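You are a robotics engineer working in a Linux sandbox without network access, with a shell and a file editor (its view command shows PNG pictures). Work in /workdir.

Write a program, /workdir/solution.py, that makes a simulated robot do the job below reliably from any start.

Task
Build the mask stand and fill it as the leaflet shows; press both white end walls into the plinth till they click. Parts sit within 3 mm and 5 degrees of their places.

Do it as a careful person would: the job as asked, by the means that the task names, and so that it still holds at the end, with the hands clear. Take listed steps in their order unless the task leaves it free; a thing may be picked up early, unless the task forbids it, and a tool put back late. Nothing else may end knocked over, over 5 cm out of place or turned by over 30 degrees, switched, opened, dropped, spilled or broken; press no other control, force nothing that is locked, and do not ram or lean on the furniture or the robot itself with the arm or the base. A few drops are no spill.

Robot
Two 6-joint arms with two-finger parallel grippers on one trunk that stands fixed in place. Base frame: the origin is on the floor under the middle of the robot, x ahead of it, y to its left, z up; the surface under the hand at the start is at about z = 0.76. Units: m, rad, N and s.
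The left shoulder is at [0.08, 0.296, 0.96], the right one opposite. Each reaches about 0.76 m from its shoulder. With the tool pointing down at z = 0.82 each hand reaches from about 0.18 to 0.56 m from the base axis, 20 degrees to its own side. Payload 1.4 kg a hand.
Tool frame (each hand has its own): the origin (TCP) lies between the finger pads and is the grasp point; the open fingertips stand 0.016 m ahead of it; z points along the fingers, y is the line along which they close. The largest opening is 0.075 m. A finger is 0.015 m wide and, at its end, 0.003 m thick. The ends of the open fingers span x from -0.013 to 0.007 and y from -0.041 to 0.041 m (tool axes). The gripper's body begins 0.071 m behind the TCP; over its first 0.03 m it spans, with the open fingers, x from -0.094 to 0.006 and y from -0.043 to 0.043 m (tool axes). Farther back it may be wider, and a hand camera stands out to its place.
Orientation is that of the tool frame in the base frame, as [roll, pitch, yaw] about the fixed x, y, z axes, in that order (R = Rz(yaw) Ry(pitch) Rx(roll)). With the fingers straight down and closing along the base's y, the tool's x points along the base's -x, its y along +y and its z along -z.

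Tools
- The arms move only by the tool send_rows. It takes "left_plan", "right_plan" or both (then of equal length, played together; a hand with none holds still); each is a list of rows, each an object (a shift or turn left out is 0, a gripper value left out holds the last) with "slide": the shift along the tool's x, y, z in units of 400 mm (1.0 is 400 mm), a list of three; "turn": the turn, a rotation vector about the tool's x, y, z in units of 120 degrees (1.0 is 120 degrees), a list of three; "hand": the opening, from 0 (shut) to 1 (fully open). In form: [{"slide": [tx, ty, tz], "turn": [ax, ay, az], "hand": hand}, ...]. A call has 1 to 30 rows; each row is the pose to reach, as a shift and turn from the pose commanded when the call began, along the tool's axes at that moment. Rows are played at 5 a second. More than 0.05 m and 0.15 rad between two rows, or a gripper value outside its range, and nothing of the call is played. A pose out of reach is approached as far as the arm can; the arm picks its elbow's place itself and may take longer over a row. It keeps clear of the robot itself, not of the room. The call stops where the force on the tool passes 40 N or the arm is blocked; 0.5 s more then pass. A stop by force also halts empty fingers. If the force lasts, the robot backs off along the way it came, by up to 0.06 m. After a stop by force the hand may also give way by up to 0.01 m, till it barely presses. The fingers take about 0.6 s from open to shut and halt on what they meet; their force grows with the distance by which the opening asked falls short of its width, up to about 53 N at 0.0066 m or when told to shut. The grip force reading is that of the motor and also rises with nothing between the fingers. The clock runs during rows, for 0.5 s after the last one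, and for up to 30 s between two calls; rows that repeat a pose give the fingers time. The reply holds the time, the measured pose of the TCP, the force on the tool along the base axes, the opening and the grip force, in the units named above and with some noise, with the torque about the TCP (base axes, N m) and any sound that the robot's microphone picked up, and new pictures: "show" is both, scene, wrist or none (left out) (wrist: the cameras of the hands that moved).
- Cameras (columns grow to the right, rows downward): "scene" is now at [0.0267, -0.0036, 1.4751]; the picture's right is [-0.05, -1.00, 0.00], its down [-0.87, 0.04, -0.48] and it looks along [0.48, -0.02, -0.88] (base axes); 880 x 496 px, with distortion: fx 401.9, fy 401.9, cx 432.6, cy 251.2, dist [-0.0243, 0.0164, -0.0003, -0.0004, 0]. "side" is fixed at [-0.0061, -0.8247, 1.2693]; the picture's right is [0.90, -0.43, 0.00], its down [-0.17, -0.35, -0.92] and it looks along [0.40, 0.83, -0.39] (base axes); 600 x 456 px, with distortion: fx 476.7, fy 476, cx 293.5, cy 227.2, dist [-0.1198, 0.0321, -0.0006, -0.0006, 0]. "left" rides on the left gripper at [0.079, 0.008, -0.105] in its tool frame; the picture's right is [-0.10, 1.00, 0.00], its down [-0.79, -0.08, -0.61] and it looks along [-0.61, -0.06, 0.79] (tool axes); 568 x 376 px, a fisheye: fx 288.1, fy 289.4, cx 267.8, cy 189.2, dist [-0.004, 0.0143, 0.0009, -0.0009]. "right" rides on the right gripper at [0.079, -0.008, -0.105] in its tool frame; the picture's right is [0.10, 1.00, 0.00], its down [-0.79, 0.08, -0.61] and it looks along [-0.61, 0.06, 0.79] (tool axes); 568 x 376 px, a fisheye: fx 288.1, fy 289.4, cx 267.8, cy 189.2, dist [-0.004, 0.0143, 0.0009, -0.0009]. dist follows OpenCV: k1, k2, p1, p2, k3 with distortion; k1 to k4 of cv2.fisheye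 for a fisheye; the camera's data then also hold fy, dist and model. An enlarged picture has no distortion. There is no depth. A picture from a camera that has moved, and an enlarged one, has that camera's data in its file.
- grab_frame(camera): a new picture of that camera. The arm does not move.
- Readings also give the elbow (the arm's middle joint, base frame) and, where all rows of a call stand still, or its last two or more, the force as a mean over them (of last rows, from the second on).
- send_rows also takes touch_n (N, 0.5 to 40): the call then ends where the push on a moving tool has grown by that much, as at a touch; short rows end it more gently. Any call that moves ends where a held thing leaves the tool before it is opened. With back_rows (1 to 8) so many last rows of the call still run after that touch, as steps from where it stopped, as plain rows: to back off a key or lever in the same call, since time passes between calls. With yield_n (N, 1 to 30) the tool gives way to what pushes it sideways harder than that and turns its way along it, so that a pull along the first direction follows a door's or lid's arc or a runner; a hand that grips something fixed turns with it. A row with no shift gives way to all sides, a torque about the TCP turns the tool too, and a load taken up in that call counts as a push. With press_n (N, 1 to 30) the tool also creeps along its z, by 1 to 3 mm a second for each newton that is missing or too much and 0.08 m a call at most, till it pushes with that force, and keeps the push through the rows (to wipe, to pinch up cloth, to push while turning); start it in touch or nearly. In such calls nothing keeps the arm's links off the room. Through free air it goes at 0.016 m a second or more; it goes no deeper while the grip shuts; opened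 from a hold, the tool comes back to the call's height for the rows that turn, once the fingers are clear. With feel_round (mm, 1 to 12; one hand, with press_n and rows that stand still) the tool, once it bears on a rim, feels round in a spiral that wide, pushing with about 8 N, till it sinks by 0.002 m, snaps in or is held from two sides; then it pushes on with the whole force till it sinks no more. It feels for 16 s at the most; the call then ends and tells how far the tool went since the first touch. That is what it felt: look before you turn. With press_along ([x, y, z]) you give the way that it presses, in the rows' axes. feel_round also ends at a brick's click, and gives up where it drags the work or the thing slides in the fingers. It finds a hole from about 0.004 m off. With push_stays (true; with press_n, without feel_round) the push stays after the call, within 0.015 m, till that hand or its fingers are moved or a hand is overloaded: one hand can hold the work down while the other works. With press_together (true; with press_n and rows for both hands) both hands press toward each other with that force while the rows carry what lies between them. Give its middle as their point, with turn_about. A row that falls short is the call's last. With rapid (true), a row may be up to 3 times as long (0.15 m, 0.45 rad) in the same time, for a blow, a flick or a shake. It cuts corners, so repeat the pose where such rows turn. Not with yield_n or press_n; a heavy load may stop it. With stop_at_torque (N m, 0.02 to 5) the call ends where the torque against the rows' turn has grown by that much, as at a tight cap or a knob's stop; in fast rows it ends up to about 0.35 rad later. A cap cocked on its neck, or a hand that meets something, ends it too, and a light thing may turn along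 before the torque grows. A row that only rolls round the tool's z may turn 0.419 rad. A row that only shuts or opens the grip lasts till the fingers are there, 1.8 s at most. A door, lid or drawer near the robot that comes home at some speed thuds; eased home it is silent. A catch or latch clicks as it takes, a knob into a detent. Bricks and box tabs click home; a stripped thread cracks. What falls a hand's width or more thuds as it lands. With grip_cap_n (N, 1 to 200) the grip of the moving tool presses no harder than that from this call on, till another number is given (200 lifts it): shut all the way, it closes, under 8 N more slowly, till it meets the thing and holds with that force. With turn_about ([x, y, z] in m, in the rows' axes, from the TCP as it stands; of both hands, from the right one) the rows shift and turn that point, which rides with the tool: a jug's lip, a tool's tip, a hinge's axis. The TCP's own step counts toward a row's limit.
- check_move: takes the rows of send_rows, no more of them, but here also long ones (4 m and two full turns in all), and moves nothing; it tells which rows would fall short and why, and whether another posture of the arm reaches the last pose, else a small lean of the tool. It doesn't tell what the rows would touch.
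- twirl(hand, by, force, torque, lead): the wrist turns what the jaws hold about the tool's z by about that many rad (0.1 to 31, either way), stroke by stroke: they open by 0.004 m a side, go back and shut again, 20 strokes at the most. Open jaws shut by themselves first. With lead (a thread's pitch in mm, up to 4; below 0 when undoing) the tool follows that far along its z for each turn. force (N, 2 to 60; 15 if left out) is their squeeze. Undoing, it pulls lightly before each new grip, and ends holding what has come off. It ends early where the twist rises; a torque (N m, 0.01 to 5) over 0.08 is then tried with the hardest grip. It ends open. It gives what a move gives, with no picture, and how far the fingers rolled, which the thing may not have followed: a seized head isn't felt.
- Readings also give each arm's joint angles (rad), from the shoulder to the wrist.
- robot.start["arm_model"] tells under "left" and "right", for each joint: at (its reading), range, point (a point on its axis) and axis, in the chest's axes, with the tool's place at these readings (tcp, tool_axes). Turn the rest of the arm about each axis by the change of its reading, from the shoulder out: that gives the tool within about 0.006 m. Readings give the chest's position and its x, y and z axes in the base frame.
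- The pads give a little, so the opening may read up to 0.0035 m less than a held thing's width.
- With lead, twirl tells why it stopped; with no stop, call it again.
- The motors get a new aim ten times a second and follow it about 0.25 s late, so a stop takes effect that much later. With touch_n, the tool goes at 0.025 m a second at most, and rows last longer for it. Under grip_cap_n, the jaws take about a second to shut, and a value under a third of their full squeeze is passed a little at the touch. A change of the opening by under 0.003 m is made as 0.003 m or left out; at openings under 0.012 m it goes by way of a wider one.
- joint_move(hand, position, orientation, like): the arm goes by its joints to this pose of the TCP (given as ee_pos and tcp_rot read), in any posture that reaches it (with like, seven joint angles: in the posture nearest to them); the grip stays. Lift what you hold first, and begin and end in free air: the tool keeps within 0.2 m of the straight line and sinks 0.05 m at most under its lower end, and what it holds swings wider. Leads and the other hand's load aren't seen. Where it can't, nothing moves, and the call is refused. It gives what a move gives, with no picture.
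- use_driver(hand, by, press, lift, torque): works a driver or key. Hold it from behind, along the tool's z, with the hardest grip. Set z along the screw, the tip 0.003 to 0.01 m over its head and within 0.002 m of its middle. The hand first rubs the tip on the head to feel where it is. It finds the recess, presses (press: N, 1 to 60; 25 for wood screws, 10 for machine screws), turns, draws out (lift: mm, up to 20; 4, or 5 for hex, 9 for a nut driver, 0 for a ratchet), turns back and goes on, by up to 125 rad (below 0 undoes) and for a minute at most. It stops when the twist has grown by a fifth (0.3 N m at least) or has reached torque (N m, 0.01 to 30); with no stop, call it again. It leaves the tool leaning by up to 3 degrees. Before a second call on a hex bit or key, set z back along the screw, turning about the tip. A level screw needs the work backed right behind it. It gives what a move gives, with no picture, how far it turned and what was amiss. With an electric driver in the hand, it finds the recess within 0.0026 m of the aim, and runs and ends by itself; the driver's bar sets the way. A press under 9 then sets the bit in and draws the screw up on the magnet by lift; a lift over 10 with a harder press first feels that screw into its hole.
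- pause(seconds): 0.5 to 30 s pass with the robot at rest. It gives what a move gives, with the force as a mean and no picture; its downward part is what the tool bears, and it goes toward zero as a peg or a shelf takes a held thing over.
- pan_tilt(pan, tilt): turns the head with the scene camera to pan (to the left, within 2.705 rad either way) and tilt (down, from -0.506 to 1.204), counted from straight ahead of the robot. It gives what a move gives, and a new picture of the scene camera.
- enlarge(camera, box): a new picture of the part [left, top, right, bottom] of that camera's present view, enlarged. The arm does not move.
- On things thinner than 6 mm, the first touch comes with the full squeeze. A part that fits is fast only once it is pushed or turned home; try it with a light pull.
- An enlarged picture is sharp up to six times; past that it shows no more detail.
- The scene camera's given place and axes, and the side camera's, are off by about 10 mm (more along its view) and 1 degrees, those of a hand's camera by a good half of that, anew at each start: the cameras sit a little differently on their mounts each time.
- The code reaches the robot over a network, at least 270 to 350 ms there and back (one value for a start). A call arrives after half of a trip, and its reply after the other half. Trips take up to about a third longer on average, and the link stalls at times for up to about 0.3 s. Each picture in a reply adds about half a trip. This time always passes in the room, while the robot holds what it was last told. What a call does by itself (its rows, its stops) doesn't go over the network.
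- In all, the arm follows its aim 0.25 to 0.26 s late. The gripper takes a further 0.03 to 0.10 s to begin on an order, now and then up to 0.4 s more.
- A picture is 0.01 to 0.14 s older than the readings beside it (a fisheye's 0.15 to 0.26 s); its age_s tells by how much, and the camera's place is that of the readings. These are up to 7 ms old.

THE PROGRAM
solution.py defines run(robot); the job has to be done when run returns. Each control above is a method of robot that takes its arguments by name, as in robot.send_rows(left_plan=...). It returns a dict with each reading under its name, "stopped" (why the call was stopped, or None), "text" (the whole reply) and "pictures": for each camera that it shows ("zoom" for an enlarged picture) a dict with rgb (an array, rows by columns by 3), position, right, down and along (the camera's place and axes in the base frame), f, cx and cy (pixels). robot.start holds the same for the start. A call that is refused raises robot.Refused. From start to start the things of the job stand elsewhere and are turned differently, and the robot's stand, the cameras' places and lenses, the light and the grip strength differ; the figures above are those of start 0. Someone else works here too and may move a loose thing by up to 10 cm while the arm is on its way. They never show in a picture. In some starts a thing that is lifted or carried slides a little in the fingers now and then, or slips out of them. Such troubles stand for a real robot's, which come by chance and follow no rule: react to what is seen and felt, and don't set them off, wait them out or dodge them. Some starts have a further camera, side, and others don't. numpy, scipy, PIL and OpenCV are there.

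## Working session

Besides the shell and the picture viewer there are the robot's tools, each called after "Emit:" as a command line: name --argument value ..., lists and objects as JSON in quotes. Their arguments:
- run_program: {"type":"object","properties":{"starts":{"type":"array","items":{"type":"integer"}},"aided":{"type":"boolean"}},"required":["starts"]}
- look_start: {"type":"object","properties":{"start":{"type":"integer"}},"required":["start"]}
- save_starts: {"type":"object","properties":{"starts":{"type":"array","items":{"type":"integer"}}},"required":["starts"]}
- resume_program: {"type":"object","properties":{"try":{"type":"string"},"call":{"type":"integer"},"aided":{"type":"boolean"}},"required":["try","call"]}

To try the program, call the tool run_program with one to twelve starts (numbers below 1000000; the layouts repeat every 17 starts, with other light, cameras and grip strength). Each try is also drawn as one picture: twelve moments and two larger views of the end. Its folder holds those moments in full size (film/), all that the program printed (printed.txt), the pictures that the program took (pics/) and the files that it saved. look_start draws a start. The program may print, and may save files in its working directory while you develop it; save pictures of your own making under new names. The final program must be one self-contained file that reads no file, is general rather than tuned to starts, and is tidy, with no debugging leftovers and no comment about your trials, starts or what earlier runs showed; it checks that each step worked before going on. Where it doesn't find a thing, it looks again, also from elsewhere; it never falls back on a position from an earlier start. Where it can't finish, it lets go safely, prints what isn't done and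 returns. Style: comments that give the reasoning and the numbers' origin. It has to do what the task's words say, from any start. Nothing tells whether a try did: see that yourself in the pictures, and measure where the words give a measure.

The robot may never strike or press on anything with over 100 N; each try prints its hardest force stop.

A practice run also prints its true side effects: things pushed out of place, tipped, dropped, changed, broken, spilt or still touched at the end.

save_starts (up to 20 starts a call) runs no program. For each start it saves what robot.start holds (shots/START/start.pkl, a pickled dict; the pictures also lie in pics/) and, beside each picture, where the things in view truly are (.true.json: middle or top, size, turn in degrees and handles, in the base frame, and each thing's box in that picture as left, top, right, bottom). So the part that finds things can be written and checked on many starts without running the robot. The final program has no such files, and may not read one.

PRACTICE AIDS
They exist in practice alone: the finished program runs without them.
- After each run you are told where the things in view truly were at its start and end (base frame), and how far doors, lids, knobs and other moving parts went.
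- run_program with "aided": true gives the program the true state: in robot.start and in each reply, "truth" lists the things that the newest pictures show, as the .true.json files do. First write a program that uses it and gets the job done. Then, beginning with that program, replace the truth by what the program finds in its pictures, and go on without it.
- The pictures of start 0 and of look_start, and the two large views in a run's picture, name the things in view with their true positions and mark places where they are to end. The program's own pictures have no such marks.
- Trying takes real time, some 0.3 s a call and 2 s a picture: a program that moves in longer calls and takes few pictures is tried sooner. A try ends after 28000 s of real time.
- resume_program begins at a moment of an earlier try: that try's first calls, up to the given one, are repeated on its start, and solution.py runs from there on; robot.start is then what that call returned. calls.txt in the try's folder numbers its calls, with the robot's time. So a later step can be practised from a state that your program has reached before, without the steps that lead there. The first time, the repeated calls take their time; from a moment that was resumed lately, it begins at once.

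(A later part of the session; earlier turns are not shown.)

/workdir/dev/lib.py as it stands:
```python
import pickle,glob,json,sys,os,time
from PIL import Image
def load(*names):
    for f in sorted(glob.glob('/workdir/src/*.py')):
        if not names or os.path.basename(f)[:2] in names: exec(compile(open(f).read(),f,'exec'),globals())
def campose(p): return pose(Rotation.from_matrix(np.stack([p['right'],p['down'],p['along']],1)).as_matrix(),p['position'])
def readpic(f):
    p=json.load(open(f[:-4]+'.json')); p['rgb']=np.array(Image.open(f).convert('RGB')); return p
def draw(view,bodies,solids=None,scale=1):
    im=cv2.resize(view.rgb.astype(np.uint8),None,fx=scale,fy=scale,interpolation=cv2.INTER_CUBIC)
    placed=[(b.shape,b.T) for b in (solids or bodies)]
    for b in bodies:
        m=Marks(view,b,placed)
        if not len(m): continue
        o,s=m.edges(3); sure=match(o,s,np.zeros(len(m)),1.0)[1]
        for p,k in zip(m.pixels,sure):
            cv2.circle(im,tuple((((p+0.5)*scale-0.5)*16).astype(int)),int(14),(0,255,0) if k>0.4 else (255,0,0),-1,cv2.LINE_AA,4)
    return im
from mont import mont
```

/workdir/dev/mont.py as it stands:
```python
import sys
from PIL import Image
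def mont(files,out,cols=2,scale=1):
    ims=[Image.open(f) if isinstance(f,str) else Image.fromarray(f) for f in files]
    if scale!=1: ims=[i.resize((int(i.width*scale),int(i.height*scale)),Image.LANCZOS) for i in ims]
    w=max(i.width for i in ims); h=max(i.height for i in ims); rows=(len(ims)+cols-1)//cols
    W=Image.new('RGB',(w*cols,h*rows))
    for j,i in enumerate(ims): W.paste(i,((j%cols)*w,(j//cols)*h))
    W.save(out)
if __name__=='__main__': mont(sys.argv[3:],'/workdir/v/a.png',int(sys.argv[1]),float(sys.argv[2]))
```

```bash
cd /workdir; cat src/60_arm.py; cat dev/flow.py dev/shim.py dev/ev.sh
```

```text
# ---------------------------------------------------------------- the arms

class Trouble(Exception):
    """A step did not work out."""


class Listener:
    """The robot's controls, with an ear for the walls' catches: each takes
    with a snap and springs with a pop."""

    def __init__(self, robot):
        self.controls, self.start = robot, robot.start
        self.sounds = []  # those since the list was last cleared
        self.latched = 0  # how many catches hold

    def call(self, control, **arguments):
        try:
            reply = getattr(self.controls, control)(**arguments)
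        except self.controls.Refused as refusal:
            raise Trouble(f"{control} was refused ({refusal})") from refusal
        for sound in re.findall("snap|pop", " ".join(re.findall("heard: (.*)", reply["text"]))):
            self.sounds.append(sound)
            self.latched = np.clip(self.latched + (1 if sound == "snap" else -1), 0, 2)
        return reply


class Calibration:
    """Where the hand truly is, given its readings.

    The readings err by millimetres and degrees. The hand's camera shows the
    true pose; a shift of the base, offsets of the joints and a shift of the
    tool are fitted to all that it has shown.
    """

    SPREAD = np.r_[np.array([12, 12, 3]) * MM, np.array([0.3, 0.3, 1]) * DEG,
                   np.array([1, 1, 1, 2, 2, 3]) * DEG,
                   np.ones(3) * 2 * MM, np.ones(3) * 1.5 * DEG]
    NOISE = np.r_[np.ones(3) * 1.5 * MM, np.ones(3) * 0.35 * DEG]

    def __init__(self, chain):
        self.chain = chain
        self.held, self.pull = np.diag(self.SPREAD ** -2), np.zeros(18)
        self.base, self.offsets, self.tool = np.eye(4), np.zeros(6), np.eye(4)

    def hands(self, q):
        return self.base @ self.chain.forward(q + self.offsets) @ self.tool

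    def solve(self, hands):
        """As Chain.solve, for true poses of the hand."""
        q, links = self.chain.solve(inverse(self.base) @ hands
                                    @ inverse(self.tool))
        return q - self.offsets, apply(self.base, links)

    def slopes(self, q):
        T = self.chain.forward(q)[0]
        base = np.eye(6)
        base[:3, 3:] = np.cross(T[:3, 3], np.eye(3))
        return np.c_[base, self.chain.jacobian(q), np.kron(np.eye(2), T[:3, :3])]

    def learn(self, q, hand):
        A = self.slopes(q) / self.NOISE[:, None]
        known = np.linalg.solve(self.held, self.pull)
        miss = gap(self.hands(q)[0], hand) / self.NOISE
        self.held += A.T @ A
        self.pull += A.T @ (miss + A @ known)
        base, self.offsets, tool = np.linalg.solve(self.held, self.pull).reshape(3, 6)
        self.base, self.tool = nudged(np.eye(4), base), nudged(np.eye(4), tool)

    def doubt(self, q):
        """How many millimetres and degrees the estimate may be off."""
        A = self.slopes(q)
        spread = np.sqrt(np.diag(A @ np.linalg.solve(self.held, A.T))
                         + self.NOISE ** 2)
        return spread[:3].max() / MM, spread[3:].max() / DEG


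class Arm:
    """One arm, moved by true poses of its hand."""

    # Friction lets each joint rest this far (rad) either side of its aim. A
    # tremor of twice that, fading out, leaves the tool within half a
    # millimetre. Shoulder and elbow swing against each other to keep it small.
    TREMOR = np.array([4.5, 12, -10.5, 13, 9, 8]) * 1e-3
    FADE = np.linspace(2.4, 0.8, 10)
    STIFFNESS = np.array([80.0, 80, 80, 10, 10, 10])  # N m per rad
    WIDEST = 75 * MM

    def __init__(self, robot, side):
        self.robot, self.side = robot, side
        start = robot.start
        chest = pose(np.array(start["chest axes"]).T, start["chest position"])
        self.chain = Chain(start["arm_model"][side], chest)
        self.calibration = Calibration(self.chain)
        self.note(start)
        self.given_mount = inverse(self.read) @ camera_pose(start["pictures"][side])
        self.mount, self.mount_match = self.given_mount, 0.0
        self.camera = Body(side + " camera")
        self.order = self.read      # the pose last commanded
        self.adrift = True          # ... which is only a guess at times
        self.sag = np.zeros(6)      # aim less reading of the joints, at rest
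        self.leftover = np.zeros(6)  # what the calibration misses just here
        self.load = self.grip = None  # the held part, and the hand in its frame
        self.width = 0.0            # of the part, between the fingers
        self.play_room = 0.0        # how far each finger may open from it

    def note(self, reply):
        self.reply = reply
        angles = Rotation.from_euler("xyz", reply[self.side + "_tcp_rot"])
        self.read = pose(angles.as_matrix(), reply[self.side + "_ee_pos"])
        self.q = self.chain.solve(self.read)[0][0]
        self.opening = reply[self.side + "_gripper_width"]

    @property
    def hand(self):
        return nudged(self.calibration.hands(self.q)[0], self.leftover)

    def holds(self):
        """Whether the fingers stand as far apart as the load is wide there.
        The pads give by up to 3.5 mm."""
        return max(self.width - 5 * MM, 0.4 * MM) < self.opening < self.width + 4 * MM

    def saw_hand_at(self, hand, surely):
        if surely:
            self.calibration.learn(self.q, hand)
        self.leftover = gap(self.calibration.hands(self.q)[0], hand)

    def joints(self, hands):
        return self.calibration.solve(nudged(hands, -self.leftover))[0]

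    def spare(self, hands):
        return self.chain.spare(self.joints(hands))

    def bend(self, force, point):
        """How far each joint, and with them a point that rides with the hand,
        yields to a force on that point. To push with a force, the joints'
        aims have to lead by just as much."""
        q = self.q + self.calibration.offsets
        J, tool = self.chain.jacobian(q), self.calibration.base @ self.chain.forward(q)[0]
        J = J[:3] + np.cross(J[3:].T, point - tool[:3, 3]).T
        turns = force @ J / self.STIFFNESS
        return turns, turns @ J.T

    def boxes(self, hands, opening, as_read=False):
        """The arm from the middle of its upper link on, at each pose of the
        hand: where it truly is, or else where its readings put it."""
        hands = np.reshape(hands, (-1, 4, 4))
        q, links = self.calibration.solve(hands)
        if as_read:
            hands = self.chain.forward(q)
            links = self.chain.solve(hands)[1]
        elbow, wrist, cross = links.transpose(1, 0, 2)
        hinge = unit(np.cross(Z, cross - self.chain.points[0]))
        # The wrist's link runs 0.0735 m down and 0.04 m back to the crossing;
        # the sideways hinge's motor sticks out 0.1 m ahead of that.
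        outward = rotated(unit(wrist - cross), hinge,
                          np.array(90 * DEG + np.arctan2(0.04, 0.0735)))
        links = (((self.chain.shoulder + elbow) / 2, elbow, 0.04),
                 (elbow, wrist, 0.036), (wrist, cross, 0.04),
                 (cross, cross + 0.07 * outward, 0.034))
        sets = [Boxes.riding(hands, hand_boxes(opening))]
        for start, end, half in links:
            along = unit(end - start)
            axes = np.stack([along, hinge, np.cross(along, hinge)], 2)
            halves = np.full(start.shape, half)
            halves[:, 0] = np.linalg.norm(end - start, axis=1) / 2 + 0.8 * half
            sets.append(Boxes((start + end)[:, None] / 2, axes[:, None],
                              halves[:, None]))
        return Boxes.join(sets)

    def gap_to(self, hands, other, there, opening):
        """The least gap to the other arm with its hand there. The robot's own
        guard goes by the readings, and stops the arms where these boxes
        overlap by about 10 mm; so that gap counts too."""
        return min(self.boxes(hands, opening, as_read).clearance(
            other.boxes(there, opening, as_read)).min() + 0.01 * as_read
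            for as_read in (False, True))

    def play(self, aims, opening=None, **options):
        """Send rows of joint aims."""
        low, high = self.chain.limits.T
        orders = []
        for T in self.chain.forward(np.clip(aims, low + 0.004, high - 0.004)):
            orders += line(([self.order] + orders)[-1], T, 0.048, 0.145)
        for first in range(0, len(orders), 30):
            rows = []
            for T in orders[first:first + 30]:
                step = inverse(self.order) @ T
                rows.append({"slide": (step[:3, 3] / 0.4).tolist(),
                             "turn": (turn_vector(step) / (120 * DEG)).tolist()})
                if opening is not None:
                    rows[-1]["hand"] = float(np.clip(opening / self.WIDEST, 0, 1))
            self.note(self.robot.call("send_rows", **{self.side + "_plan": rows}, **options))
            self.order = T
            if self.load:
                self.load.T = self.hand @ inverse(self.grip)
            if self.reply["stopped"] or "out of reach" in self.reply["text"]:
                self.order, self.adrift = self.read, True
                raise Trouble(f"the {self.side} arm was stopped: "
                              f"{self.reply['stopped'] or 'out of reach'}")

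    def regain(self):
        """Make the commanded pose known again, by an order in the base frame.
        That is refused next to the other arm; the guess has to do there."""
        q = np.clip(self.q + self.sag, *(self.chain.limits + [0.02, -0.02]).T)
        T = self.chain.forward(q)[0]
        angles = Rotation.from_matrix(T[:3, :3]).as_euler("xyz")
        with suppress(Trouble):
            self.note(self.robot.call(
                "joint_move", hand=self.side, position=T[:3, 3].tolist(),
                orientation=angles.tolist(), like=np.insert(q, 2, 0).tolist()))
            self.adrift = bool(self.reply["stopped"])
            self.order = self.read if self.adrift else T

    def follow(self, q, tremor=0.0, free=True, **options):
        """Go through joint angles, trembling on the way if asked, and settle
        at the last. If that is in free air, the sag is noted."""
        sizes = np.r_[np.full(len(q), tremor), self.FADE, 0]
        sizes *= (-1) ** np.arange(len(sizes))[::-1]
        q = np.vstack([q] + [q[-1]] * (len(self.FADE) + 1))
        self.play(q + self.sag + np.outer(sizes, self.TREMOR), **options)
        if free:
            self.sag += 0.45 * np.clip(q[-1] - self.q, -0.02, 0.02)

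    def creep(self, q, start=None):
        """Go through joint angles with no tremor, which would shake what the
        hand touches. Instead, each moving joint's aim leads by its friction.
        A hand that is pushing starts from its aim, not from where it is."""
        way = np.vstack([self.q if start is None else start, q, q[-1], q[-1]])
        lead = np.clip((way[3:] - way[:-3]) / 0.004, -1, 1) * abs(self.TREMOR)
        self.play(np.vstack([q + lead, q[-1] + lead[-1]]) + self.sag)

    def glide(self, goal, pace=0.012, **options):
        """Move the hand along a straight line, so many metres to a row."""
        hands = line(self.hand, goal, pace, pace * 4)
        if self.spare(hands).min() < -0.01:
            raise Trouble(f"the {self.side} arm can't reach that far")
        self.follow(self.joints(hands), **options)

    def set_opening(self, opening, **options):
        aim = self.chain.solve(self.order)[0]
        self.play(np.repeat(aim, 3, 0), opening, **options)
import sys; sys.path.insert(0,'/workdir/dev')
import shim; from shim import *
def run(robot): full(robot)
"""Development harness: recorder, checkpoints, overlays."""
import sys; sys.path.insert(0,'/workdir/dev')
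import lib; lib.load()
from lib import *
import layouts
np.set_printoptions(precision=2,suppress=True,linewidth=200)
class Rec:
    def __init__(s,robot,n=0): s._r=robot; s.start=robot.start; s.Refused=robot.Refused; s.n=n; s.last=robot.start; s.truth=None
    def __getattr__(s,name):
        if name.startswith('_'): raise AttributeError(name)
        def f(**kw):
            s.n+=1; r=getattr(s._r,name)(**kw); s.last=r if 'time' in r else s.last
            if r.get('truth'): s.truth=r['truth']
            for l in r['text'].split('\n'):
                if any(w in l.lower() for w in('sound','click','thud','stopped','slid','heard')): print(f'  [{s.n}] {l[:200]}')
            return r
        return f
class P(pickle.Pickler):
    def persistent_id(s,o): return 'robot' if isinstance(o,Rec) else None
def save(bench,name):
    with open(f'cp_{name}.pkl','wb') as f: P(f).dump((bench,bench.robot.controls.n))
    print('checkpoint',name,'call',bench.robot.controls.n)
def restore(path,rec=None):
    if rec is None:
        class R: start=pickle.load(open('/workdir/shots/0/start.pkl','rb')); Refused=Exception
        rec=Rec(R())
    class U(pickle.Unpickler):
        def persistent_load(s,i): return rec
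    b,n=U(open(path,'rb')).load()
    rec.n=n
    if not hasattr(b.robot,'sounds'):
        h=b.robot.heard; b.robot.sounds=['pop']*(h['pop']>b.pops); b.robot.latched=h['snap']-h['pop']
        for w in b.walls: w.click_force=w.click_force or np.inf
    for t in [b.board,b.blocks,b.plinth,b.leaflet]+b.parts:
        w=t.name.split(); t.shape={'board':BOARD,'blocks':BLOCKS,'plinth':PLINTH,'leaflet':LEAFLET,'wall':WALL,'rail':RAIL,'panel':PANELS.get(w[0]),'bundle':BUNDLES.get(w[0])}[w[-1]]
    for t in [b.board,b.blocks,b.plinth,b.leaflet]+b.parts: t.__dict__.setdefault('refuted',[])
    b.search_order=b.panels+b.walls+b.bundles+[b.rail]
    return b
def fmt(g): return '[%s | %s]'%(' '.join('%.1f'%x for x in g[:3]/MM),' '.join('%.1f'%x for x in g[3:]/DEG))
def overlay(fit,name):
    ims=[]
    for v in dict.fromkeys(m.view for m in fit.marks):
        im=np.ascontiguousarray(v.rgb.astype(np.uint8))
        for m,s in zip(fit.marks,fit.sure):
            if m.view is v:
                for p,k in zip(m.pixels,s): cv2.circle(im,tuple((p*16).astype(int)),13,(0,255,0) if k>.4 else (255,0,0),-1,cv2.LINE_AA,4)
        ims.append(im)
    if ims:
        h=max(i.shape[0] for i in ims); Image.fromarray(np.hstack([np.pad(i,((0,h-i.shape[0]),(0,0),(0,0))) for i in ims])).save(name+'.jpg',quality=88)
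_look=Bench.look
def look(self,arm,*a,**k):
    before=arm.hand; g0=arm.grip; t=time.process_time(); fit=_look(self,arm,*a,**k); n=self.robot.controls.n
    overlay(fit,'o%03d'%n)
    with open('looks.txt','a') as lf: print(n,arm.side[0],'%d %.2f'%fit.support(),int(bool(arm.load)),*('%.5f'%x for x in np.r_[arm.q,(arm.camera.T@inverse(arm.mount))[:3].ravel()]),file=lf)
    sup=' '.join('%s:%d/%.2f'%(b.name.replace(' ','')[:7],*fit.support(b)) for b in fit.free if b.shape is not None)
    extra=''
    if arm.load and fit.H is not None:
        i=6*fit.free.index(arm.load); extra=' grip'+fmt(gap(g0,arm.grip))+' sd'+fmt(np.sqrt(np.diag(np.linalg.inv(fit.H)))[i:i+6])
    sup+=' views '+' '.join('%d/%.2f'%fit.support(arm.load,v) for v in fit.views)
    print(f'  [{n}] look {arm.side[0]} d{fmt(gap(before,arm.hand))} all:%d/%.2f'%fit.support(),sup,extra,'%.1fs'%(time.process_time()-t))
    return fit
Bench.look=look
_shows=Fit.shows
def shows(fit,thing,*a):
    if sys._getframe(1).f_code.co_name=='size_up':
        rec=sys._getframe(1).f_locals['bench'].robot.controls; overlay(fit,'u%03d'%rec.n)
        for t in rec.truth or []:
            if t['name'].startswith(thing.name.split()[0]) and 'bundle' in t['name']: print('truth',t['tilt'],t['centre'],'mine %.1f'%np.degrees(np.arccos(thing.T[2,2])),apply(thing.T,thing.shape.middle)/MM)
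    return _shows(fit,thing,*a)
Fit.shows=shows
def traced(name):
    real=getattr(Arm,name)
    def f(self,q,*a,**k):
        q0=self.q.copy()
        try: return real(self,q,*a,**k)
        finally:
            e=gap(self.chain.forward(q[-1])[0],self.chain.forward(self.q)[0])
            with open('trace.txt','a') as t: print(self.robot.controls.n,self.side[0],name[0]+('' if k.get('free',True) else '!'),'q',self.q,'move',((q[-1]-q0)*1e3).round().astype(int),'err',((self.q-q[-1])*1e3).round().astype(int),'sag',(self.sag*1e3).round().astype(int),fmt(e),('foot '+fmt(np.r_[self.load.T[:3,3]*1,0,0,0])) if self.load else '',file=t)
    setattr(Arm,name,f)
traced('follow'); traced('creep')
def from_truth(b,start):
    L=layouts.layout(start%17)
    b.board.T=L['board']; b.blocks.local=np.eye(4); b.plinth.T=L['plinth']; b.walls[0].T=L['wall 1']; b.walls[1].T=L['wall 2']; b.rail.T=L['rail']
    for p in b.panels+b.bundles: p.T=L[p.name]
    b.leaflet.T=L['board']@at(*{0:(.255,-.06),5:(.245,-.02),12:(.245,-.04),13:(.25,.013),15:(.24,-.036),16:(.25,-.08)}.get(start%17,(.25,-.06)),-.0105)@spin(Y,LEAFLET_LEAN)
def start_no(): return int(os.getcwd().split('start')[-1].split('_')[0])
def boot(robot):
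    robot=Rec(robot); b=Bench(robot); from_truth(b,start_no()); b.leaflet.T=None
    for a in b.arms: b.park(a)
    v=b.head_view(apply(b.board.T,[[-.16,-.36,0],[-.16,.36,0],[.3,.4,.1],[.3,-.4,0]]))
    Fit([v],b.things,b.things,[b.head],[Prior(b.head,b.head.T,10,1)],200); f=Fit([v],b.things,b.things,[b.head],[Prior(b.head,b.head.T,2,.3)],50); overlay(f,'head')
    for a,y in ((b.left,.08),(b.right,-.1)):
        H=shifted(b.plinth.T@spin(Y,-25*DEG)@DOWN,[-.08,y,.19]); b.travel(a,H,.075)
        v=b.hand_view(a); m=a.mount; print('mount',b.calibrate_mount(a,v),fmt(gap(m,a.mount)))
        b.look(a,[b.plinth])
        if a is b.left: b.park(a)
    return b
def brief(n=3000):
    """keep the console short; everything goes to log.txt"""
    import builtins; f=open('log.txt','w'); real=builtins.print
    def p(*a,**k):
        real(*a,file=f,flush=True)
        if a and str(a[0]).startswith(('#','Not ')): real(*[str(x)[:90] for x in a])
    builtins.print=p
def begin(robot):
    """fresh boot, or the checkpoint named in dev/resume.txt when resumed"""
    brief()
    if robot.start['time']==0: return boot(robot)
    return restore('/workdir/runs/'+open('/workdir/dev/resume.txt').read().strip(),Rec(robot))
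def full(robot):
    """the real run(), logged; a resumed try goes on from the checkpoint in dev/resume.txt"""
    brief(); rec=Rec(robot); real=lib.survey; t0=time.time()
    def survey(b):
        save(b,'%03d'%rec.n); print('== t=%.0f'%rec.last['time'],[p.name for p in b.parts if not p.carrier][:1]); real(b)
    lib.survey=survey
    if robot.start['time']>0:
        b=restore('/workdir/runs/'+open('/workdir/dev/resume.txt').read().strip(),rec); b.panels[1].mouth=.106; lib.Bench.__init__=lambda s,r:s.__dict__.update(b.__dict__); lib.get_ready=lambda b:None
    try: lib.run(rec)
    finally: print('# end t=%.0f real=%.0f calls=%d'%(rec.last['time'],time.time()-t0,rec.n))
_follow=Bench.follow_load
def follow_load(self,arm,views,loose):
    if DUMP:
        rec=self.robot.controls
        d=dict(side=arm.side,load=arm.load.name,grip=arm.grip,mount=arm.mount,hand=arm.hand,camera=arm.camera.T,loose=loose,truth=rec.truth,
            things={t.name:(t.T,t.carrier and t.carrier.name) for t in self.things},caller=[f.name for f in __import__('traceback').extract_stack()][-7:-3],
            views=[dict(png=cv2.imencode('.png',v.rgb.astype(np.uint8))[1],f=v.f,centre=v.centre,T=v.camera.T,b=(v.blockers.middles,v.blockers.axes,np.array(v.blockers.halves))) for v in views])
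        pickle.dump(d,open('d%03d.pkl'%rec.n,'wb'))
    return _follow(self,arm,views,loose)
DUMP=True; Bench.follow_load=follow_load
#!/bin/bash
# events of a run, on one line
for r in "$@"; do echo "--- $r"; grep -v "^[0-9]\|\] look\|^cand\|checkpoint\|^touch\|^push" /workdir/runs/$r/log.txt | python3 -c "
import sys,re
o=[]
for l in sys.stdin:
    l=' '.join(l.split())
    v=[float(x) for x in re.findall(r'-?\d[\d.]*',l)]
    if l.startswith(('dip','in ')): l='%s%.0f'%(l[0],min(v[2],v[5]) if l[0]=='d' else max(v[2],v[5]))
    if l.startswith('stage'): l='s%.0f'%((v[4]+v[7])/2)
    if l.startswith('steer'): l='^' if max(v[2],v[5])>5 else '.'
    if l.startswith('lying'): rise=v[-1]; continue
    if l.startswith('stroker'): st='<%s r%.2f sl%.0f>'%(l[8],rise,v[-1]); continue
    if l.startswith(('start','sized','floor')): continue
    if l.startswith('end '): l=st+('SLIP' if abs(v[0])+abs(v[2])>30 else 'end')
    if l.startswith('truth'): continue
    if l.startswith('short'): l='sh%.0f(%.0f,%.0f)'%(v[0],v[1],v[4])
    if l.startswith('again'): l='P%s%s%.0f'%(l[6],l.split()[3].upper(),v[0])
    if l.startswith('handover'): l='handover'
    if l.startswith('plan'): l='plan'+l.split()[-1]
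    if l=='drop 0': continue
    if l.startswith('seat'): l='S(%.1f %.1f %.1f%s)'%(*v[2:5],' !%.2f'%v[1] if v[1]<.75 else '')
    l=l.replace('heard: ','').replace('; the commanded pose is now the measured one','').replace('== t=','\n ').replace(\"'\",'')
    l=re.sub(r'^\[\d+\] (snap|pop)',r'\1',l)
    if 'trouble' in l and 'was stopped' in l: continue
    o.append(l)
print(' '.join(o))" | cut -c1-${W:-400}; done
```

```bash
cd /workdir; cat src/55_search.py; W=900 dev/ev.sh 060_start212 060_start215 | tail -40
```

```text
# --------------------------------------------------------------- searching

# Colours are log(red / green), log(blue / green) and log(green) of a lit face,
# less those of the grey board; that takes out the camera's cast and exposure.
# Each thing has one for its broad faces and one for the rest.
WHITE = [(0.01, -0.02, 0.6)] * 2
TINTS = {"board": [(0, 0, 0)] * 2, "plinth": [(0.19, -0.38, 0.35)] * 2,
         "blue panel": [(-0.05, 0.42, -0.45)] * 2,
         "orange panel": [(0.49, -0.41, 0)] * 2,
         "green panel": [(-0.42, -0.22, 0.1)] * 2,
         "blue bundle": [(-0.16, 0.06, 0.5), (-0.03, -0.02, 0.5)],
         "yellow bundle": [(0.08, -0.48, 0.5), (0.03, -0.16, 0.55)]}


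class Search:
    """Finds one thing anywhere in a view. Random resting poses are scored by
    the edges and colours that they explain and the known things don't, and
    the best are varied till they are close enough for a Fit."""

    BINS = 8  # directions of edges

    def __init__(self, view, thing, known, board):
        self.view, self.thing, self.shape = view, thing, thing.shape
        self.board = board.T
        self.eye = view.camera.T[:3, 3]
        self.pixel = (TABLE_Z - self.eye[2]) / self.rays([view.size / 2])[0, 2] / view.f
        # The scene camera's error shows the more, the larger the thing is.
        self.blurs = (np.repeat([7, 5, 3.5, 2.2, 1.4], 2) * MM
                      * max(1, self.shape.size.max() / 0.3))
        self.weigh_colours([t for t in known if t is not board])
        self.weigh_edges(known)
        self.sample_shape()

    def rays(self, pixels):
        flat = (pixels - self.view.centre) / self.view.f
        return np.c_[flat, np.ones(len(flat))] @ self.view.camera.T[:3, :3].T

    def depth_of(self, sets):
        """How far the nearest of some boxes is at each pixel."""
        width, height = self.view.size // 4
        pixels = np.indices((width, height)).T.reshape(-1, 2) * 4 + 1.5
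        boxes, ends = Boxes.join(sets), self.eye + 2 * self.rays(pixels)
        share = np.concatenate([boxes.crossed(some, self.eye)
                                for some in np.array_split(ends, 30)])
        depth = np.where(share > 0, 2 * (1 - share), np.inf).reshape(height, width)
        return cv2.resize(depth, self.view.size, interpolation=cv2.INTER_NEAREST)

    def hue_fit(self, tint, slack=0.08, burnt=False):
        """Shade and glare wash a hue out, but hardly change it otherwise.
        Channels that are burnt out may be as bright as the tint calls for."""
        strength, way = np.linalg.norm(tint[:2]), unit(np.add(tint[:2], 1e-6))
        off = np.insert(self.colours[..., :2] - tint[:2], 1, 0, axis=2)
        off = np.where(burnt, off.max(2, keepdims=True), off)
        miss = (off[..., ::2] - off[..., 1:2]) @ np.c_[way, way[::-1] * [1, -1]]
        miss /= slack + strength * np.array([0.25, 0.08])
        return np.exp(-0.5 * np.sum(miss ** 2, 2) ** 2)

    def weigh_colours(self, solids):
        rgb = cv2.GaussianBlur(self.view.rgb, (0, 0), 1.2)
        log = np.log(rgb + 4)
        self.colours = (log - log[..., 1:2] * [1, 0, 1])[..., [0, 2, 1]]
        self.depth = self.depth_of([self.view.blockers] + [
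            Boxes.riding(t.T, t.shape.hull) for t in solids])
        self.taken = np.isfinite(self.depth)
        grey = (self.hue_fit((0, 0), 0.15) > 0.5) & ~self.taken
        if self.board is None:
            self.colours[..., 2] = 0
        else:
            on_board = self.depth_of([Boxes.riding(self.board, BOARD.hull)])
            grey &= np.isfinite(on_board)
            self.depth = np.minimum(self.depth, on_board)
        if grey.any():
            self.colours -= np.median(self.colours[grey], 0)
        if self.board is not None:
            self.taken |= (self.hue_fit((0, 0)) > 0.5) & (abs(self.colours[..., 2]) < 0.3)
        self.tints = np.array(TINTS.get(self.thing.name, WHITE))
        burnt = rgb > 240
        if self.thing.name in TINTS:  # what is all burnt out passes only for white
            burnt &= rgb.min(2, keepdims=True) < 230
        self.hues = np.array([self.hue_fit(tint, burnt=burnt) for tint in self.tints])

    def weigh_edges(self, known):
        """For each blur and direction, the log odds that a pixel lies on a
        thing's edge: one is found there 8 times in 10, against the rate at
        which such edges lie about in that part of the picture."""
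        gx, gy = self.view.slopes
        level = 8 * (1.2 + self.view.grain)
        found = cv2.Canny(np.int16(8 * gx), np.int16(8 * gy), level, 2 * level,
                          L2gradient=True)
        explained = np.zeros_like(found)
        for thing in known:
            marks = Marks(self.view, thing, [(t.shape, t.T) for t in known])
            for pixel, run in zip(marks.pixels, marks.normals[:, ::-1] * [5, -5]):
                cv2.line(explained, np.int32(pixel - run), np.int32(pixel + run), 1, 4)
        found[explained > 0] = 0
        doubled = np.arctan2(2 * np.sum(gx * gy, 2), np.sum(gx * gx - gy * gy, 2))
        self.edge_odds = {blur: np.zeros((self.BINS, *found.shape), np.float16)
                          for blur in self.blurs}
        for k in range(self.BINS):
            along = abs(wrapped(doubled - 2 * np.pi * k / self.BINS)) < 5 / self.BINS
            far = self.pixel * cv2.distanceTransform(
                np.uint8(~along | (found == 0)), cv2.DIST_L2, 3)
            for blur, maps in self.edge_odds.items():
                hit = np.exp(-0.5 * np.minimum(far / blur, 9) ** 2)
                usual = np.clip(cv2.blur(hit, (61, 61)), 0.15, 0.8)
                maps[k] = (hit * np.log(0.8 / usual)
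                           + (1 - hit) * (1 - explained) * np.log(0.3 / (1.1 - usual)))

    def sample_shape(self):
        """About 110 points on the edges and 80 on the faces."""
        shape = self.shape
        self.stride = max(len(shape.rank) * shape.SPACING / 110, 8 * MM)
        self.edge = np.flatnonzero(shape.convex
                                   & (shape.rank < shape.SPACING / self.stride))
        areas = np.prod(shape.size) / shape.size
        axes = np.repeat([0, 1, 2], np.ceil(80 * areas / areas.sum()).astype(int))
        steps = np.arange(len(axes))
        self.normals = np.eye(3)[axes] * (-1) ** steps[:, None]
        even = np.outer(steps // 2, [0.8192, 0.671, 0.5497]) % 1 - 0.5
        self.spots = shape.size * np.where(self.normals, self.normals / 2, 0.9 * even)
        self.patch = min(2 * areas.sum() / len(axes), 500 * MM ** 2)
        self.kinds = np.minimum(axes, 1)

    def poses(self, guesses):
        """Turns and middles for guesses of x, y, yaw, pitch and roll (about
        the thing's length). Each is let down till it rests."""
        R = Rotation.from_euler("ZXY", guesses[:, 2:]).as_matrix()
        middles = np.c_[guesses[:, :2], np.zeros(len(R))]
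        points = self.edge_points(R, middles)
        floor = TABLE_Z
        if self.board is not None:
            local = apply(inverse(self.board), points)
            over = (abs(local[..., :2]) < BOARD.high[:2] - MM).all(2)
            floor = floor + over * BOARD_THICK * MM
        middles[:, 2] = (floor - points[..., 2]).max(1)
        return R, middles

    def edge_points(self, R, middles):
        local = self.shape.points[self.edge] - self.shape.middle
        return local @ R.transpose(0, 2, 1) + middles[:, None]

    def read(self, points):
        """The pixels of points, exact and whole, and whether they show."""
        pixels, depth = self.view.project(points)
        seen = self.view.holds(pixels)
        col, row = np.moveaxis(np.int32(pixels * seen[..., None] + 0.5), -1, 0)
        return pixels, row, col, seen & (depth < self.depth[row, col] + 4 * MM)

    def score(self, R, middles, blur):
        """The log odds of each pose, where 10 mm of edge or 200 square
        millimetres of face count as one look; and the share of its faces that
        has the right colour."""
        shape, edge, turned = self.shape, self.edge, R.transpose(0, 2, 1)
        toward = unit(((self.eye - middles)[:, None] @ R)[:, 0])
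        points = self.edge_points(R, middles)
        pixels, row, col, seen = self.read(points)
        run = self.view.project(points + MM * shape.along[edge] @ turned)[0] - pixels
        way = np.arctan2(run[..., 0], -run[..., 1]) * self.BINS / np.pi
        odds = self.edge_odds[blur][np.int32(way.round()) % self.BINS, row, col]
        a, b = toward @ shape.face_a[edge].T, toward @ shape.face_b[edge].T
        seen &= np.maximum(a, b) > 0.05
        # An edge between two visible faces of one colour often fails to show.
        odds = np.where(np.minimum(a, b) > 0.05, np.maximum(odds, -0.3), odds)
        length = np.sqrt(1.001 - (toward @ shape.along[edge].T) ** 2) * self.stride
        total = np.sum(odds * seen * length, 1) / (10 * MM)
        total[points[..., 0].min(1) < TABLE_EDGE] = -np.inf
        if self.board is not None:
            # What has its middle beside the board hardly stays clear of the table.
            beside = (abs(apply(inverse(self.board), middles)) > BOARD.high)[:, :2].any(1)
            total -= 15 * (beside & (points[..., 2].min(1) > TABLE_Z + 3 * MM))
        # Wood grain can pass for a part that lies or leans, and few of them do.
        total -= 15 * (R[:, 2, 2] < 0.98)
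        _, row, col, seen = self.read(self.spots @ turned + middles[:, None])
        # A face that is turned from the ceiling's light is darker.
        dark = self.tints[self.kinds, 2] - self.colours[row, col, 2]
        fit = self.hues[self.kinds, row, col] * (dark > -0.45) * (
            dark < 1.05 - 0.7 * R[:, 2] @ self.normals.T)
        area = np.maximum(toward @ self.normals.T, 0) * self.patch * seen
        odds = fit * ~self.taken[row, col] - 0.7 * (1 - fit)
        return (total + np.sum(odds * area, 1) / (200 * MM ** 2),
                np.sum(fit * area, 1) / (area.sum(1) + 1e-9))

    def scores(self, guesses, blur):
        return np.concatenate([self.score(*self.poses(some), blur)[0] for some
                               in np.array_split(guesses, len(guesses) // 1000 + 1)])

    def first_guesses(self, roll, near, rng, count=100000):
        """Put middles where the picture has the thing's colour; if `near`
        is given, no farther than so much from that thing's outline. Half of
        the guesses for a lying thing have it propped up, by up to 35 degrees."""
        size = self.shape.size
        width = int(np.median(size) / self.pixel / 2) + 1
        chance = cv2.blur(self.hues[0] * ~self.taken, (width, width)).ravel().clip(1e-4)
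        picks = rng.choice(len(chance), count, p=chance / chance.sum())
        rays = self.rays(np.stack(np.divmod(picks, self.view.size[0])[::-1], 1))
        roll -= (roll > 1) * rng.uniform(-35, 35, count).clip(0) * DEG
        drop = BOARD_Z + (size[2] * np.cos(roll) + size[0] * np.sin(roll)) / 2 - self.eye[2]
        middles = self.eye + rays * (drop / np.minimum(rays[:, 2], -0.01))[:, None]
        keep = (middles[:, 0] > TABLE_EDGE) & (np.linalg.norm(middles[:, :2], axis=1) < 1)
        if near:
            thing, far = near
            beyond = abs(apply(inverse(thing.T), middles)) - thing.shape.high
            keep &= beyond[:, :2].max(1) < far
        yaw = rng.uniform(-np.pi, np.pi, count)
        return np.c_[middles[:, :2], yaw, 0 * yaw, roll][keep][:14000]

    def candidates(self, roll, tumbles, near, rng):
        """The few best poses for a thing that rests at this roll or, if it
        tumbles, somewhat askew."""
        guesses = self.first_guesses(roll, near, rng)
        if not len(guesses):
            return []
        scores = self.scores(guesses, self.blurs[0])
        for blur, keep in zip(self.blurs, np.geomspace(200, 20, 10).astype(int)):
            kept = guesses[np.argsort(-scores)[:keep]]
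            spread = blur * np.array([1.3, 1.3, 2 / self.shape.size[1],
                                      8 * tumbles, 25 * tumbles])
            varied = kept[:, None] + rng.normal(0, spread, (len(kept), 20, 5))
            # Some are set level again, and one has its top and foot swapped.
            varied[:, 1:13, 3], varied[:, 1:8, 4] = 0, roll
            varied[:, 0] = kept
            if roll > 1:
                varied[:, -1] = kept * [1, 1, 1, -1, -1] + [0, 0, np.pi, 0, np.pi]
            tried = self.scores(varied.reshape(-1, 5), blur).reshape(len(kept), -1)
            tried -= 4 * (varied[..., 3:] != (0, roll)).any(2)  # few things rest askew
            guesses, scores = varied[np.arange(len(kept)), tried.argmax(1)], tried.max(1)
        best = []
        for R, middle in zip(*self.poses(guesses[np.argsort(-scores)])):
            T = pose(R, middle) @ at(*-self.shape.middle)
            T = T @ HALF_TURN if T[0, 0] < 0 and T[2, 2] > 0.95 else T
            if not any(alike(T, other) for other in best):
                best.append(T)
        return best[:4]

    def judge(self, T):
        T = T[None] @ at(*self.shape.middle)
        return [value[0] for value in self.score(T[:, :3, :3], T[:, :3, 3], self.blurs[-1])]


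def alike(A, B):
    """Whether two poses are nearly the same, one maybe turned end for end."""
    return any((np.array(apart(A, C)) < (20 * MM, 15 * DEG)).all()
               for C in (B, B @ HALF_TURN))
--- 060_start212

 83 [left wall] 
 93 [left wall] plan1.0 skid 0.24 6 d-7 . . . i-9 S(-0.2 -0.2 1.7) 
 191 [right wall] plan0.9 skid 0.12 3 d-8 . . . i-8 s3 S(1.0 -0.3 0.9) snap PlL25 snap PrR28 
 388 [blue panel] plan2.9 d-15 i-14 s69 s47 s17 s2 S(0.4 -0.0 1.0) 
 522 [orange panel] plan1.7 d-15 i-14 s57 s36 s10 s1 S(-0.3 0.1 1.3) 
 656 [green panel] plan1.4 d-10 i-9 s74 s53 s19 s0 S(0.1 -0.5 -0.1) 
 776 [yellow bundle] plan2.3 d-14 i-14 s12 s1 S(0.4 -1.3 0.3) S(-1.1 -0.2 0.3) S(0.1 2.0 0.3) S(0.8 2.5 0.2) S(-0.5 2.3 0.2) S(1.0 1.5 0.2) S(1.0 1.1 0.5) 
 1018 [blue bundle] plan4.5 handover d-18 i-15 s64 s32 s6 s1 S(0.3 -2.1 0.8) S(0.0 -0.9 0.9) S(-1.3 -0.8 0.8) S(0.7 -0.4 0.8) S(0.7 -0.4 1.2) 
 1283 [header rail] plan6.2 trouble the fingers missed the header rail 
 1342 [header rail] plan5.3 trouble the fingers missed the header rail 
 1413 [header rail] plan5.3 trouble the fingers missed the header rail 
 1485 [header rail] plan5.3 trouble the fingers missed the header rail 
 1558 [header rail] plan5.5 trouble the fingers missed the header rail 
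 1625 [header rail] plan6.0 trouble the fingers missed the header rail Not finished: the fingers missed the header rail. Not done: the header rail is not in its place. # end t=1706 real=2341 calls=620
--- 060_start215

 76 [left wall] 
 86 [left wall] plan1.2 trouble the left wall slid in the fingers 
 132 [left wall] plan0.9 skid 0.09 5 d-9 . . i-10 S(0.1 -0.3 1.3) 
 229 [left wall] plan1.5 skid 0.27 6 d-7 . . . . . i-7 s6 s1 S(0.1 0.0 1.7) snap PlL17 snap PrR18 
 441 [blue panel] plan5.0 drop 0.03 d-17 i-18 s74 pop s46 snap s29 S(0.2 -0.0 0.4) 
 569 [orange panel] plan3.4 drop 0.015 pop d-11 i-11 s70 s44 s16 S(0.4 -0.0 -0.0) 
 697 [green panel] plan2.2 drop 0.015 d-11 i-11 s72 s49 s20 s16 S(0.1 1.1 0.6) pop PlL29 snap PrR15 snap PlL17 
 927 [yellow bundle] plan7.5 handover handover d-4 i-5 s38 s7 S(1.6 -0.7 -0.0) S(-0.1 0.8 0.0) S(0.1 0.7 0.1) 
 1205 [blue bundle] plan10.7 handover handover d-16 i-15 s66 s44 s18 s3 S(1.1 -1.3 0.1) S(0.0 -3.7 0.3) S(0.1 -0.8 0.1) S(0.2 -1.0 0.2) 
 1528 [header rail] plan6.3 trouble the fingers missed the header rail 
 1581 [header rail] plan6.6 trouble the fingers missed the header rail 
 1650 [header rail] plan6.4 trouble the fingers missed the header rail 
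 1720 [header rail] plan6.3 trouble the fingers missed the header rail 
 1782 [header rail] plan6.7 trouble the fingers missed the header rail 
 1849 [header rail] plan6.3 trouble the fingers missed the header rail Not finished: the fingers missed the header rail. Not done: the header rail is not in its place. # end t=1929 real=2578 calls=716
```

```bash
cd /workdir/runs/060_start215; grep -n "header rail'\]" log.txt | head -3; awk '/header rail.\]/{f=1} f' log.txt | grep -v "^cand" | cut -c1-210 | head -40; ls | grep -E "o6|cp_6|o7|cp_7" | tr '\n' ' '
```

```text
561:== t=1528 ['header rail']
578:== t=1581 ['header rail']
598:== t=1650 ['header rail']
== t=1528 ['header rail']
plan header rail 6.3
603 r f q [-0.06  0.95  1.19  0.26  1.35 -0.21] move [ 694 1012 -593 -805  466 1200] err [ 0 -3  4 -5 -5  4] sag [ 0 -1 -8  4 -2 -1] [0.3 1.3 1.3 | 0.4 -0.2 0.0] 
605 r 1193 0.92 0 -0.05829 0.95421 1.18842 0.26073 1.34610 -0.21246 -0.71457 -0.22399 0.66274 0.66226 -0.14636 0.97426 0.17147 -0.30880 -0.68409 0.02553 -0.72895 0.83104
  [605] look r d[-4.1 0.8 1.6 | -0.3 2.3 -0.9] all:1193/0.92 headerr:432/0.95 views 381/0.88 812/0.94  0.5s
606 r f q [-0.05  1.27  0.71  0.42  1.32 -0.22] move [  13  314 -476  153  -27   -3] err [-1  0 -6  1 -2 -1] sag [ 0 -1 -5  3 -1  0] [1.0 -0.6 1.7 | 0.0 -0.2 0.0] 
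607 r 329 0.85 0 -0.04645 1.26847 0.70641 0.41518 1.31729 -0.21653 -0.68844 -0.25535 0.67886 0.71284 -0.15702 0.96625 0.20422 -0.29997 -0.70809 0.03399 -0.70530 0.79776
  [607] look r d[0.8 0.6 -2.5 | -0.1 -0.9 -0.2] all:329/0.85 headerr:164/0.96 views 329/0.85  0.3s
608 r f q [-0.04  1.26  0.71  0.42  1.36 -0.19] move [12 -8  9  3 41 29] err [-1  2 -1 -2 -2 -2] sag [ 1 -2 -5  4  0  0] [0.4 -0.2 -0.4 | 0.0 -0.1 0.1] 
609 r f! q [-0.03  1.28  0.72  0.34  1.36 -0.19] move [  1  26  18 -42   2   2] err [  0  -6  -7 -31  -3   1] sag [ 1 -2 -5  4  0  0] [9.1 0.5 11.0 | 0.1 -2.6 0.1] 
floor [9.02 0.38 8.94]
610 r f! q [-0.03  1.29  0.71  0.36  1.35 -0.19] move [ 0 15 10 20  3 -1] err [  0 -11 -23  -1  -5   0] sag [ 1 -2 -5  4  0  0] [7.7 0.7 15.5 | 0.1 -2.0 0.2] 
floor [7.67 0.69 8.46]
611 r f! q [-0.04  1.29  0.72  0.32  1.36 -0.18] move [  0  20  25 -10   5   0] err [ -3 -19 -12 -27  -3   3] sag [ 1 -2 -5  4  0  0] [11.7 -1.9 20.1 | 0.2 -3.3 -0.2] 
floor [11.53 -1.94  8.03]
trouble the fingers missed the header rail
checkpoint 616 call 616
== t=1581 ['header rail']
618 r f q [-0.75 -0.05  1.78  1.08  0.88 -1.43] move [ -717 -1338  1054   749  -474 -1239] err [ 0 -1  1  4  1 -3] sag [ 1 -2 -6  3  0  2] [-0.8 0.6 -0.5 | 0.1 0.2 0.1] 
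plan header rail 6.6
621 r f q [-0.07  0.96  1.17  0.28  1.33 -0.21] move [ 677 1014 -607 -803  449 1212] err [ 3 -2  0  3 -1  2] sag [-1 -1 -6  1  1  1] [-0.4 2.1 0.5 | 0.1 0.1 0.1] 
623 r 1173 0.92 0 -0.07360 0.96115 1.17136 0.28134 1.32700 -0.21345 -0.72457 -0.21048 0.65628 0.66086 -0.12946 0.97684 0.17036 -0.31647 -0.67693 0.03847 -0.73504 0.83185
  [623] look r d[-3.9 -1.0 2.8 | -0.5 2.2 -1.5] all:1173/0.92 headerr:430/0.97 views 374/0.88 799/0.94  0.5s
624 r f q [-0.05  1.26  0.72  0.4   1.33 -0.21] move [  24  305 -452  126   -3    2] err [  0  -2   5 -10   1   1] sag [-1  0 -8  6  0  0] [1.2 -0.1 0.6 | -0.0 -0.4 -0.1] 
625 r 320 0.82 0 -0.04992 1.26454 0.72355 0.39686 1.32504 -0.21079 -0.70330 -0.26338 0.66030 0.71194 -0.15751 0.96348 0.21654 -0.30233 -0.69322 0.04829 -0.71910 0.79456
  [625] look r d[0.5 3.0 -4.6 | 0.8 0.5 1.7] all:320/0.82 headerr:168/0.81 views 320/0.82  0.5s
626 r f q [-0.04  1.19  0.89  0.26  1.36 -0.16] move [   6  -76  166 -140   34   48] err [ 0  3 -1  1  2 -1] sag [ 0 -2 -7  6 -1  1] [-0.3 -0.5 -1.6 | -0.1 0.1 -0.0] 
627 r f q [-0.04  1.19  0.88  0.26  1.36 -0.16] move [ 0 -3  1 -1 -2  1] err [ 2  5 -5  5 -2  1] sag [-1 -4 -5  3  0  0] [-0.6 1.5 -1.8 | 0.1 0.3 0.1] 
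628 r f q [-0.05  1.19  0.89  0.26  1.36 -0.16] move [-2 -5  5 -5  2 -1] err [-1  0  4  4  1  2] sag [-1 -4 -7  2  0 -1] [-1.8 -0.9 -2.2 | 0.1 0.5 -0.2] 
629 r f! q [-0.04  1.21  0.89  0.2   1.35 -0.16] move [  2  32   5 -45  -1  -2] err [  1  -7 -11 -14  -7   0] sag [-1 -4 -7  2  0 -1] [6.8 1.3 10.9 | 0.2 -1.9 0.3] 
floor [6.78 1.27 8.8 ]
630 r f! q [-0.04  1.22  0.89  0.18  1.36 -0.16] move [-1 17 12  3  7  0] err [ -1 -15  -7 -21  -1   2] sag [-1 -4 -7  2  0 -1] [8.7 -0.7 15.3 | 0.0 -2.5 -0.1] 
floor [ 8.6  -0.72  8.18]
631 r f! q [-0.04  1.22  0.9   0.16  1.36 -0.16] move [ 1 25  8 11  1 -2] err [  0 -20  -4 -38  -3  -1] sag [-1 -4 -7  2  0 -1] [12.1 -0.1 20.2 | -0.1 -3.6 0.2] 
floor [11.93 -0.18  8.03]
trouble the fingers missed the header rail
checkpoint 636 call 636
== t=1650 ['header rail']
638 r f q [-0.75 -0.06  1.79  1.06  0.87 -1.42] move [ -710 -1278   896   902  -480 -1259] err [ 4 -7  4 -8  2  6] sag [-3 -1 -8  5 -1 -3] [0.8 0.8 1.2 | -0.3 -0.3 -0.0] 
plan header rail 6.4
cp_600.pkl cp_616.pkl cp_636.pkl cp_656.pkl cp_674.pkl cp_694.pkl o605.jpg o607.jpg o623.jpg o625.jpg o643.jpg o645.jpg o663.jpg o665.jpg o681.jpg o683.jpg o701.jpg o703.jpg 
```

```bash
cd /workdir/runs; for r in 060_*; do echo $r $(( ${r##*start} % 17 )); grep -E "^floor|plan header|missed|not where|can't reach" $r/log.txt | cut -c1-80 | tr '\n' ';' | cut -c1-700; echo; done
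```

```text
060_start203 16
trouble the left arm can't reach that far;trouble the left arm can't reach that far;trouble the left arm can't reach that far;plan header rail 4.4;trouble the right arm can't reach that far;plan header rail 4.5;floor [0.89 0.29 4.83];floor [1.48 1.7  4.61];floor [3.2  1.64 4.84];

060_start204 0
plan header rail 1.1;

060_start205 1
plan header rail 1.4;

060_start207 3
floor [ 0.57 -0.17  0.3 ];plan header rail 5.0;floor [ 1.3  -0.13  4.94];floor [ 4.25 -2.04  2.21];floor [ 5.55 -1.06 -0.2 ];

060_start208 4
plan header rail 1.5;

060_start210 6
plan header rail 2.1;

060_start212 8
plan header rail 6.2;floor [ 9.13 -1.53 10.29];floor [11.08 -1.24 10.2 ];floor [15.3  -1.57  9.44];trouble the fingers missed the header rail;plan header rail 5.3;floor [ 8.52 -2.24 12.68];floor [12.49 -2.13 12.85];floor [16.48 -5.51 12.74];trouble the fingers missed the header rail;plan header rail 5.3;floor [11.5  -2.17 16.7 ];floor [14.02 -2.6  16.63];floor [18.16 -3.13 15.7 ];trouble the fingers missed the header rail;plan header rail 5.3;floor [ 7.21 -2.19 15.66];floor [12.7  -2.49 15.15];floor [17.34 -2.62 15.09];trouble the fingers missed the header rail;plan header rail 5.5;floor [ 8.99 -0.84 13.95];floor [12.13 -2.34 14.08];floor [15.59 -1.74 13.12];trouble the fingers missed the he

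060_start214 10
trouble the left arm can't reach that far;plan header rail 1.2;

060_start215 11
plan header rail 6.3;floor [9.02 0.38 8.94];floor [7.67 0.69 8.46];floor [11.53 -1.94  8.03];trouble the fingers missed the header rail;plan header rail 6.6;floor [6.78 1.27 8.8 ];floor [ 8.6  -0.72  8.18];floor [11.93 -0.18  8.03];trouble the fingers missed the header rail;plan header rail 6.4;floor [ 8.59 -0.86  9.58];floor [9.69 0.23 9.76];floor [14.59  0.44  9.2 ];trouble the fingers missed the header rail;plan header rail 6.3;floor [5.13 0.55 9.11];floor [8.79 0.89 9.06];floor [12.55 -1.24  8.11];trouble the fingers missed the header rail;plan header rail 6.7;floor [ 6.49 -0.77  9.75];floor [ 9.33 -0.9   8.82];floor [12.65 -0.86  8.87];trouble the fingers missed the header rail;plan hea

060_start216 12
trouble the left arm can't reach that far;plan header rail 5.0;floor [ 7.59  2.33 12.37];floor [9.09 3.01 8.2 ];floor [6.06 1.87 2.02];plan header rail 4.5;trouble the header rail is not where it was;plan header rail 4.7;trouble the header rail is not where it was;plan header rail 4.8;floor [9.05 0.37 9.54];floor [5.02 0.63 1.89];floor [6.72 0.44 1.61];

060_start218 14
plan header rail 1.0;

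060_start219 15
plan header rail 2.3;
```

```bash
cd /workdir; python3 dev/mont.py 2 0.55 runs/060_start215/o605.jpg runs/060_start215/o607.jpg; ls runs/060_start215/pics | tail -30 | tr '\n' ' '; ls runs/060_start215/film
```

```text
698_zoom.json 698_zoom.png 699_zoom.json 699_zoom.png 701_zoom.json 701_zoom.png 715_zoom.json 715_zoom.png 719_zoom.json 719_zoom.png 720_zoom.json 720_zoom.png 722_zoom.json 722_zoom.png 734_zoom.json 734_zoom.png 737_zoom.json 737_zoom.png 738_zoom.json 738_zoom.png 740_zoom.json 740_zoom.png 755_zoom.json 755_zoom.png 758_zoom.json 758_zoom.png 759_zoom.json 759_zoom.png 761_zoom.json 761_zoom.png 00_0s.png
01_76s.png
02_121s.png
03_210s.png
04_308s.png
05_432s.png
06_631s.png
07_872s.png
08_1136s.png
09_1412s.png
10_1650s.png
11_1929s.png
```

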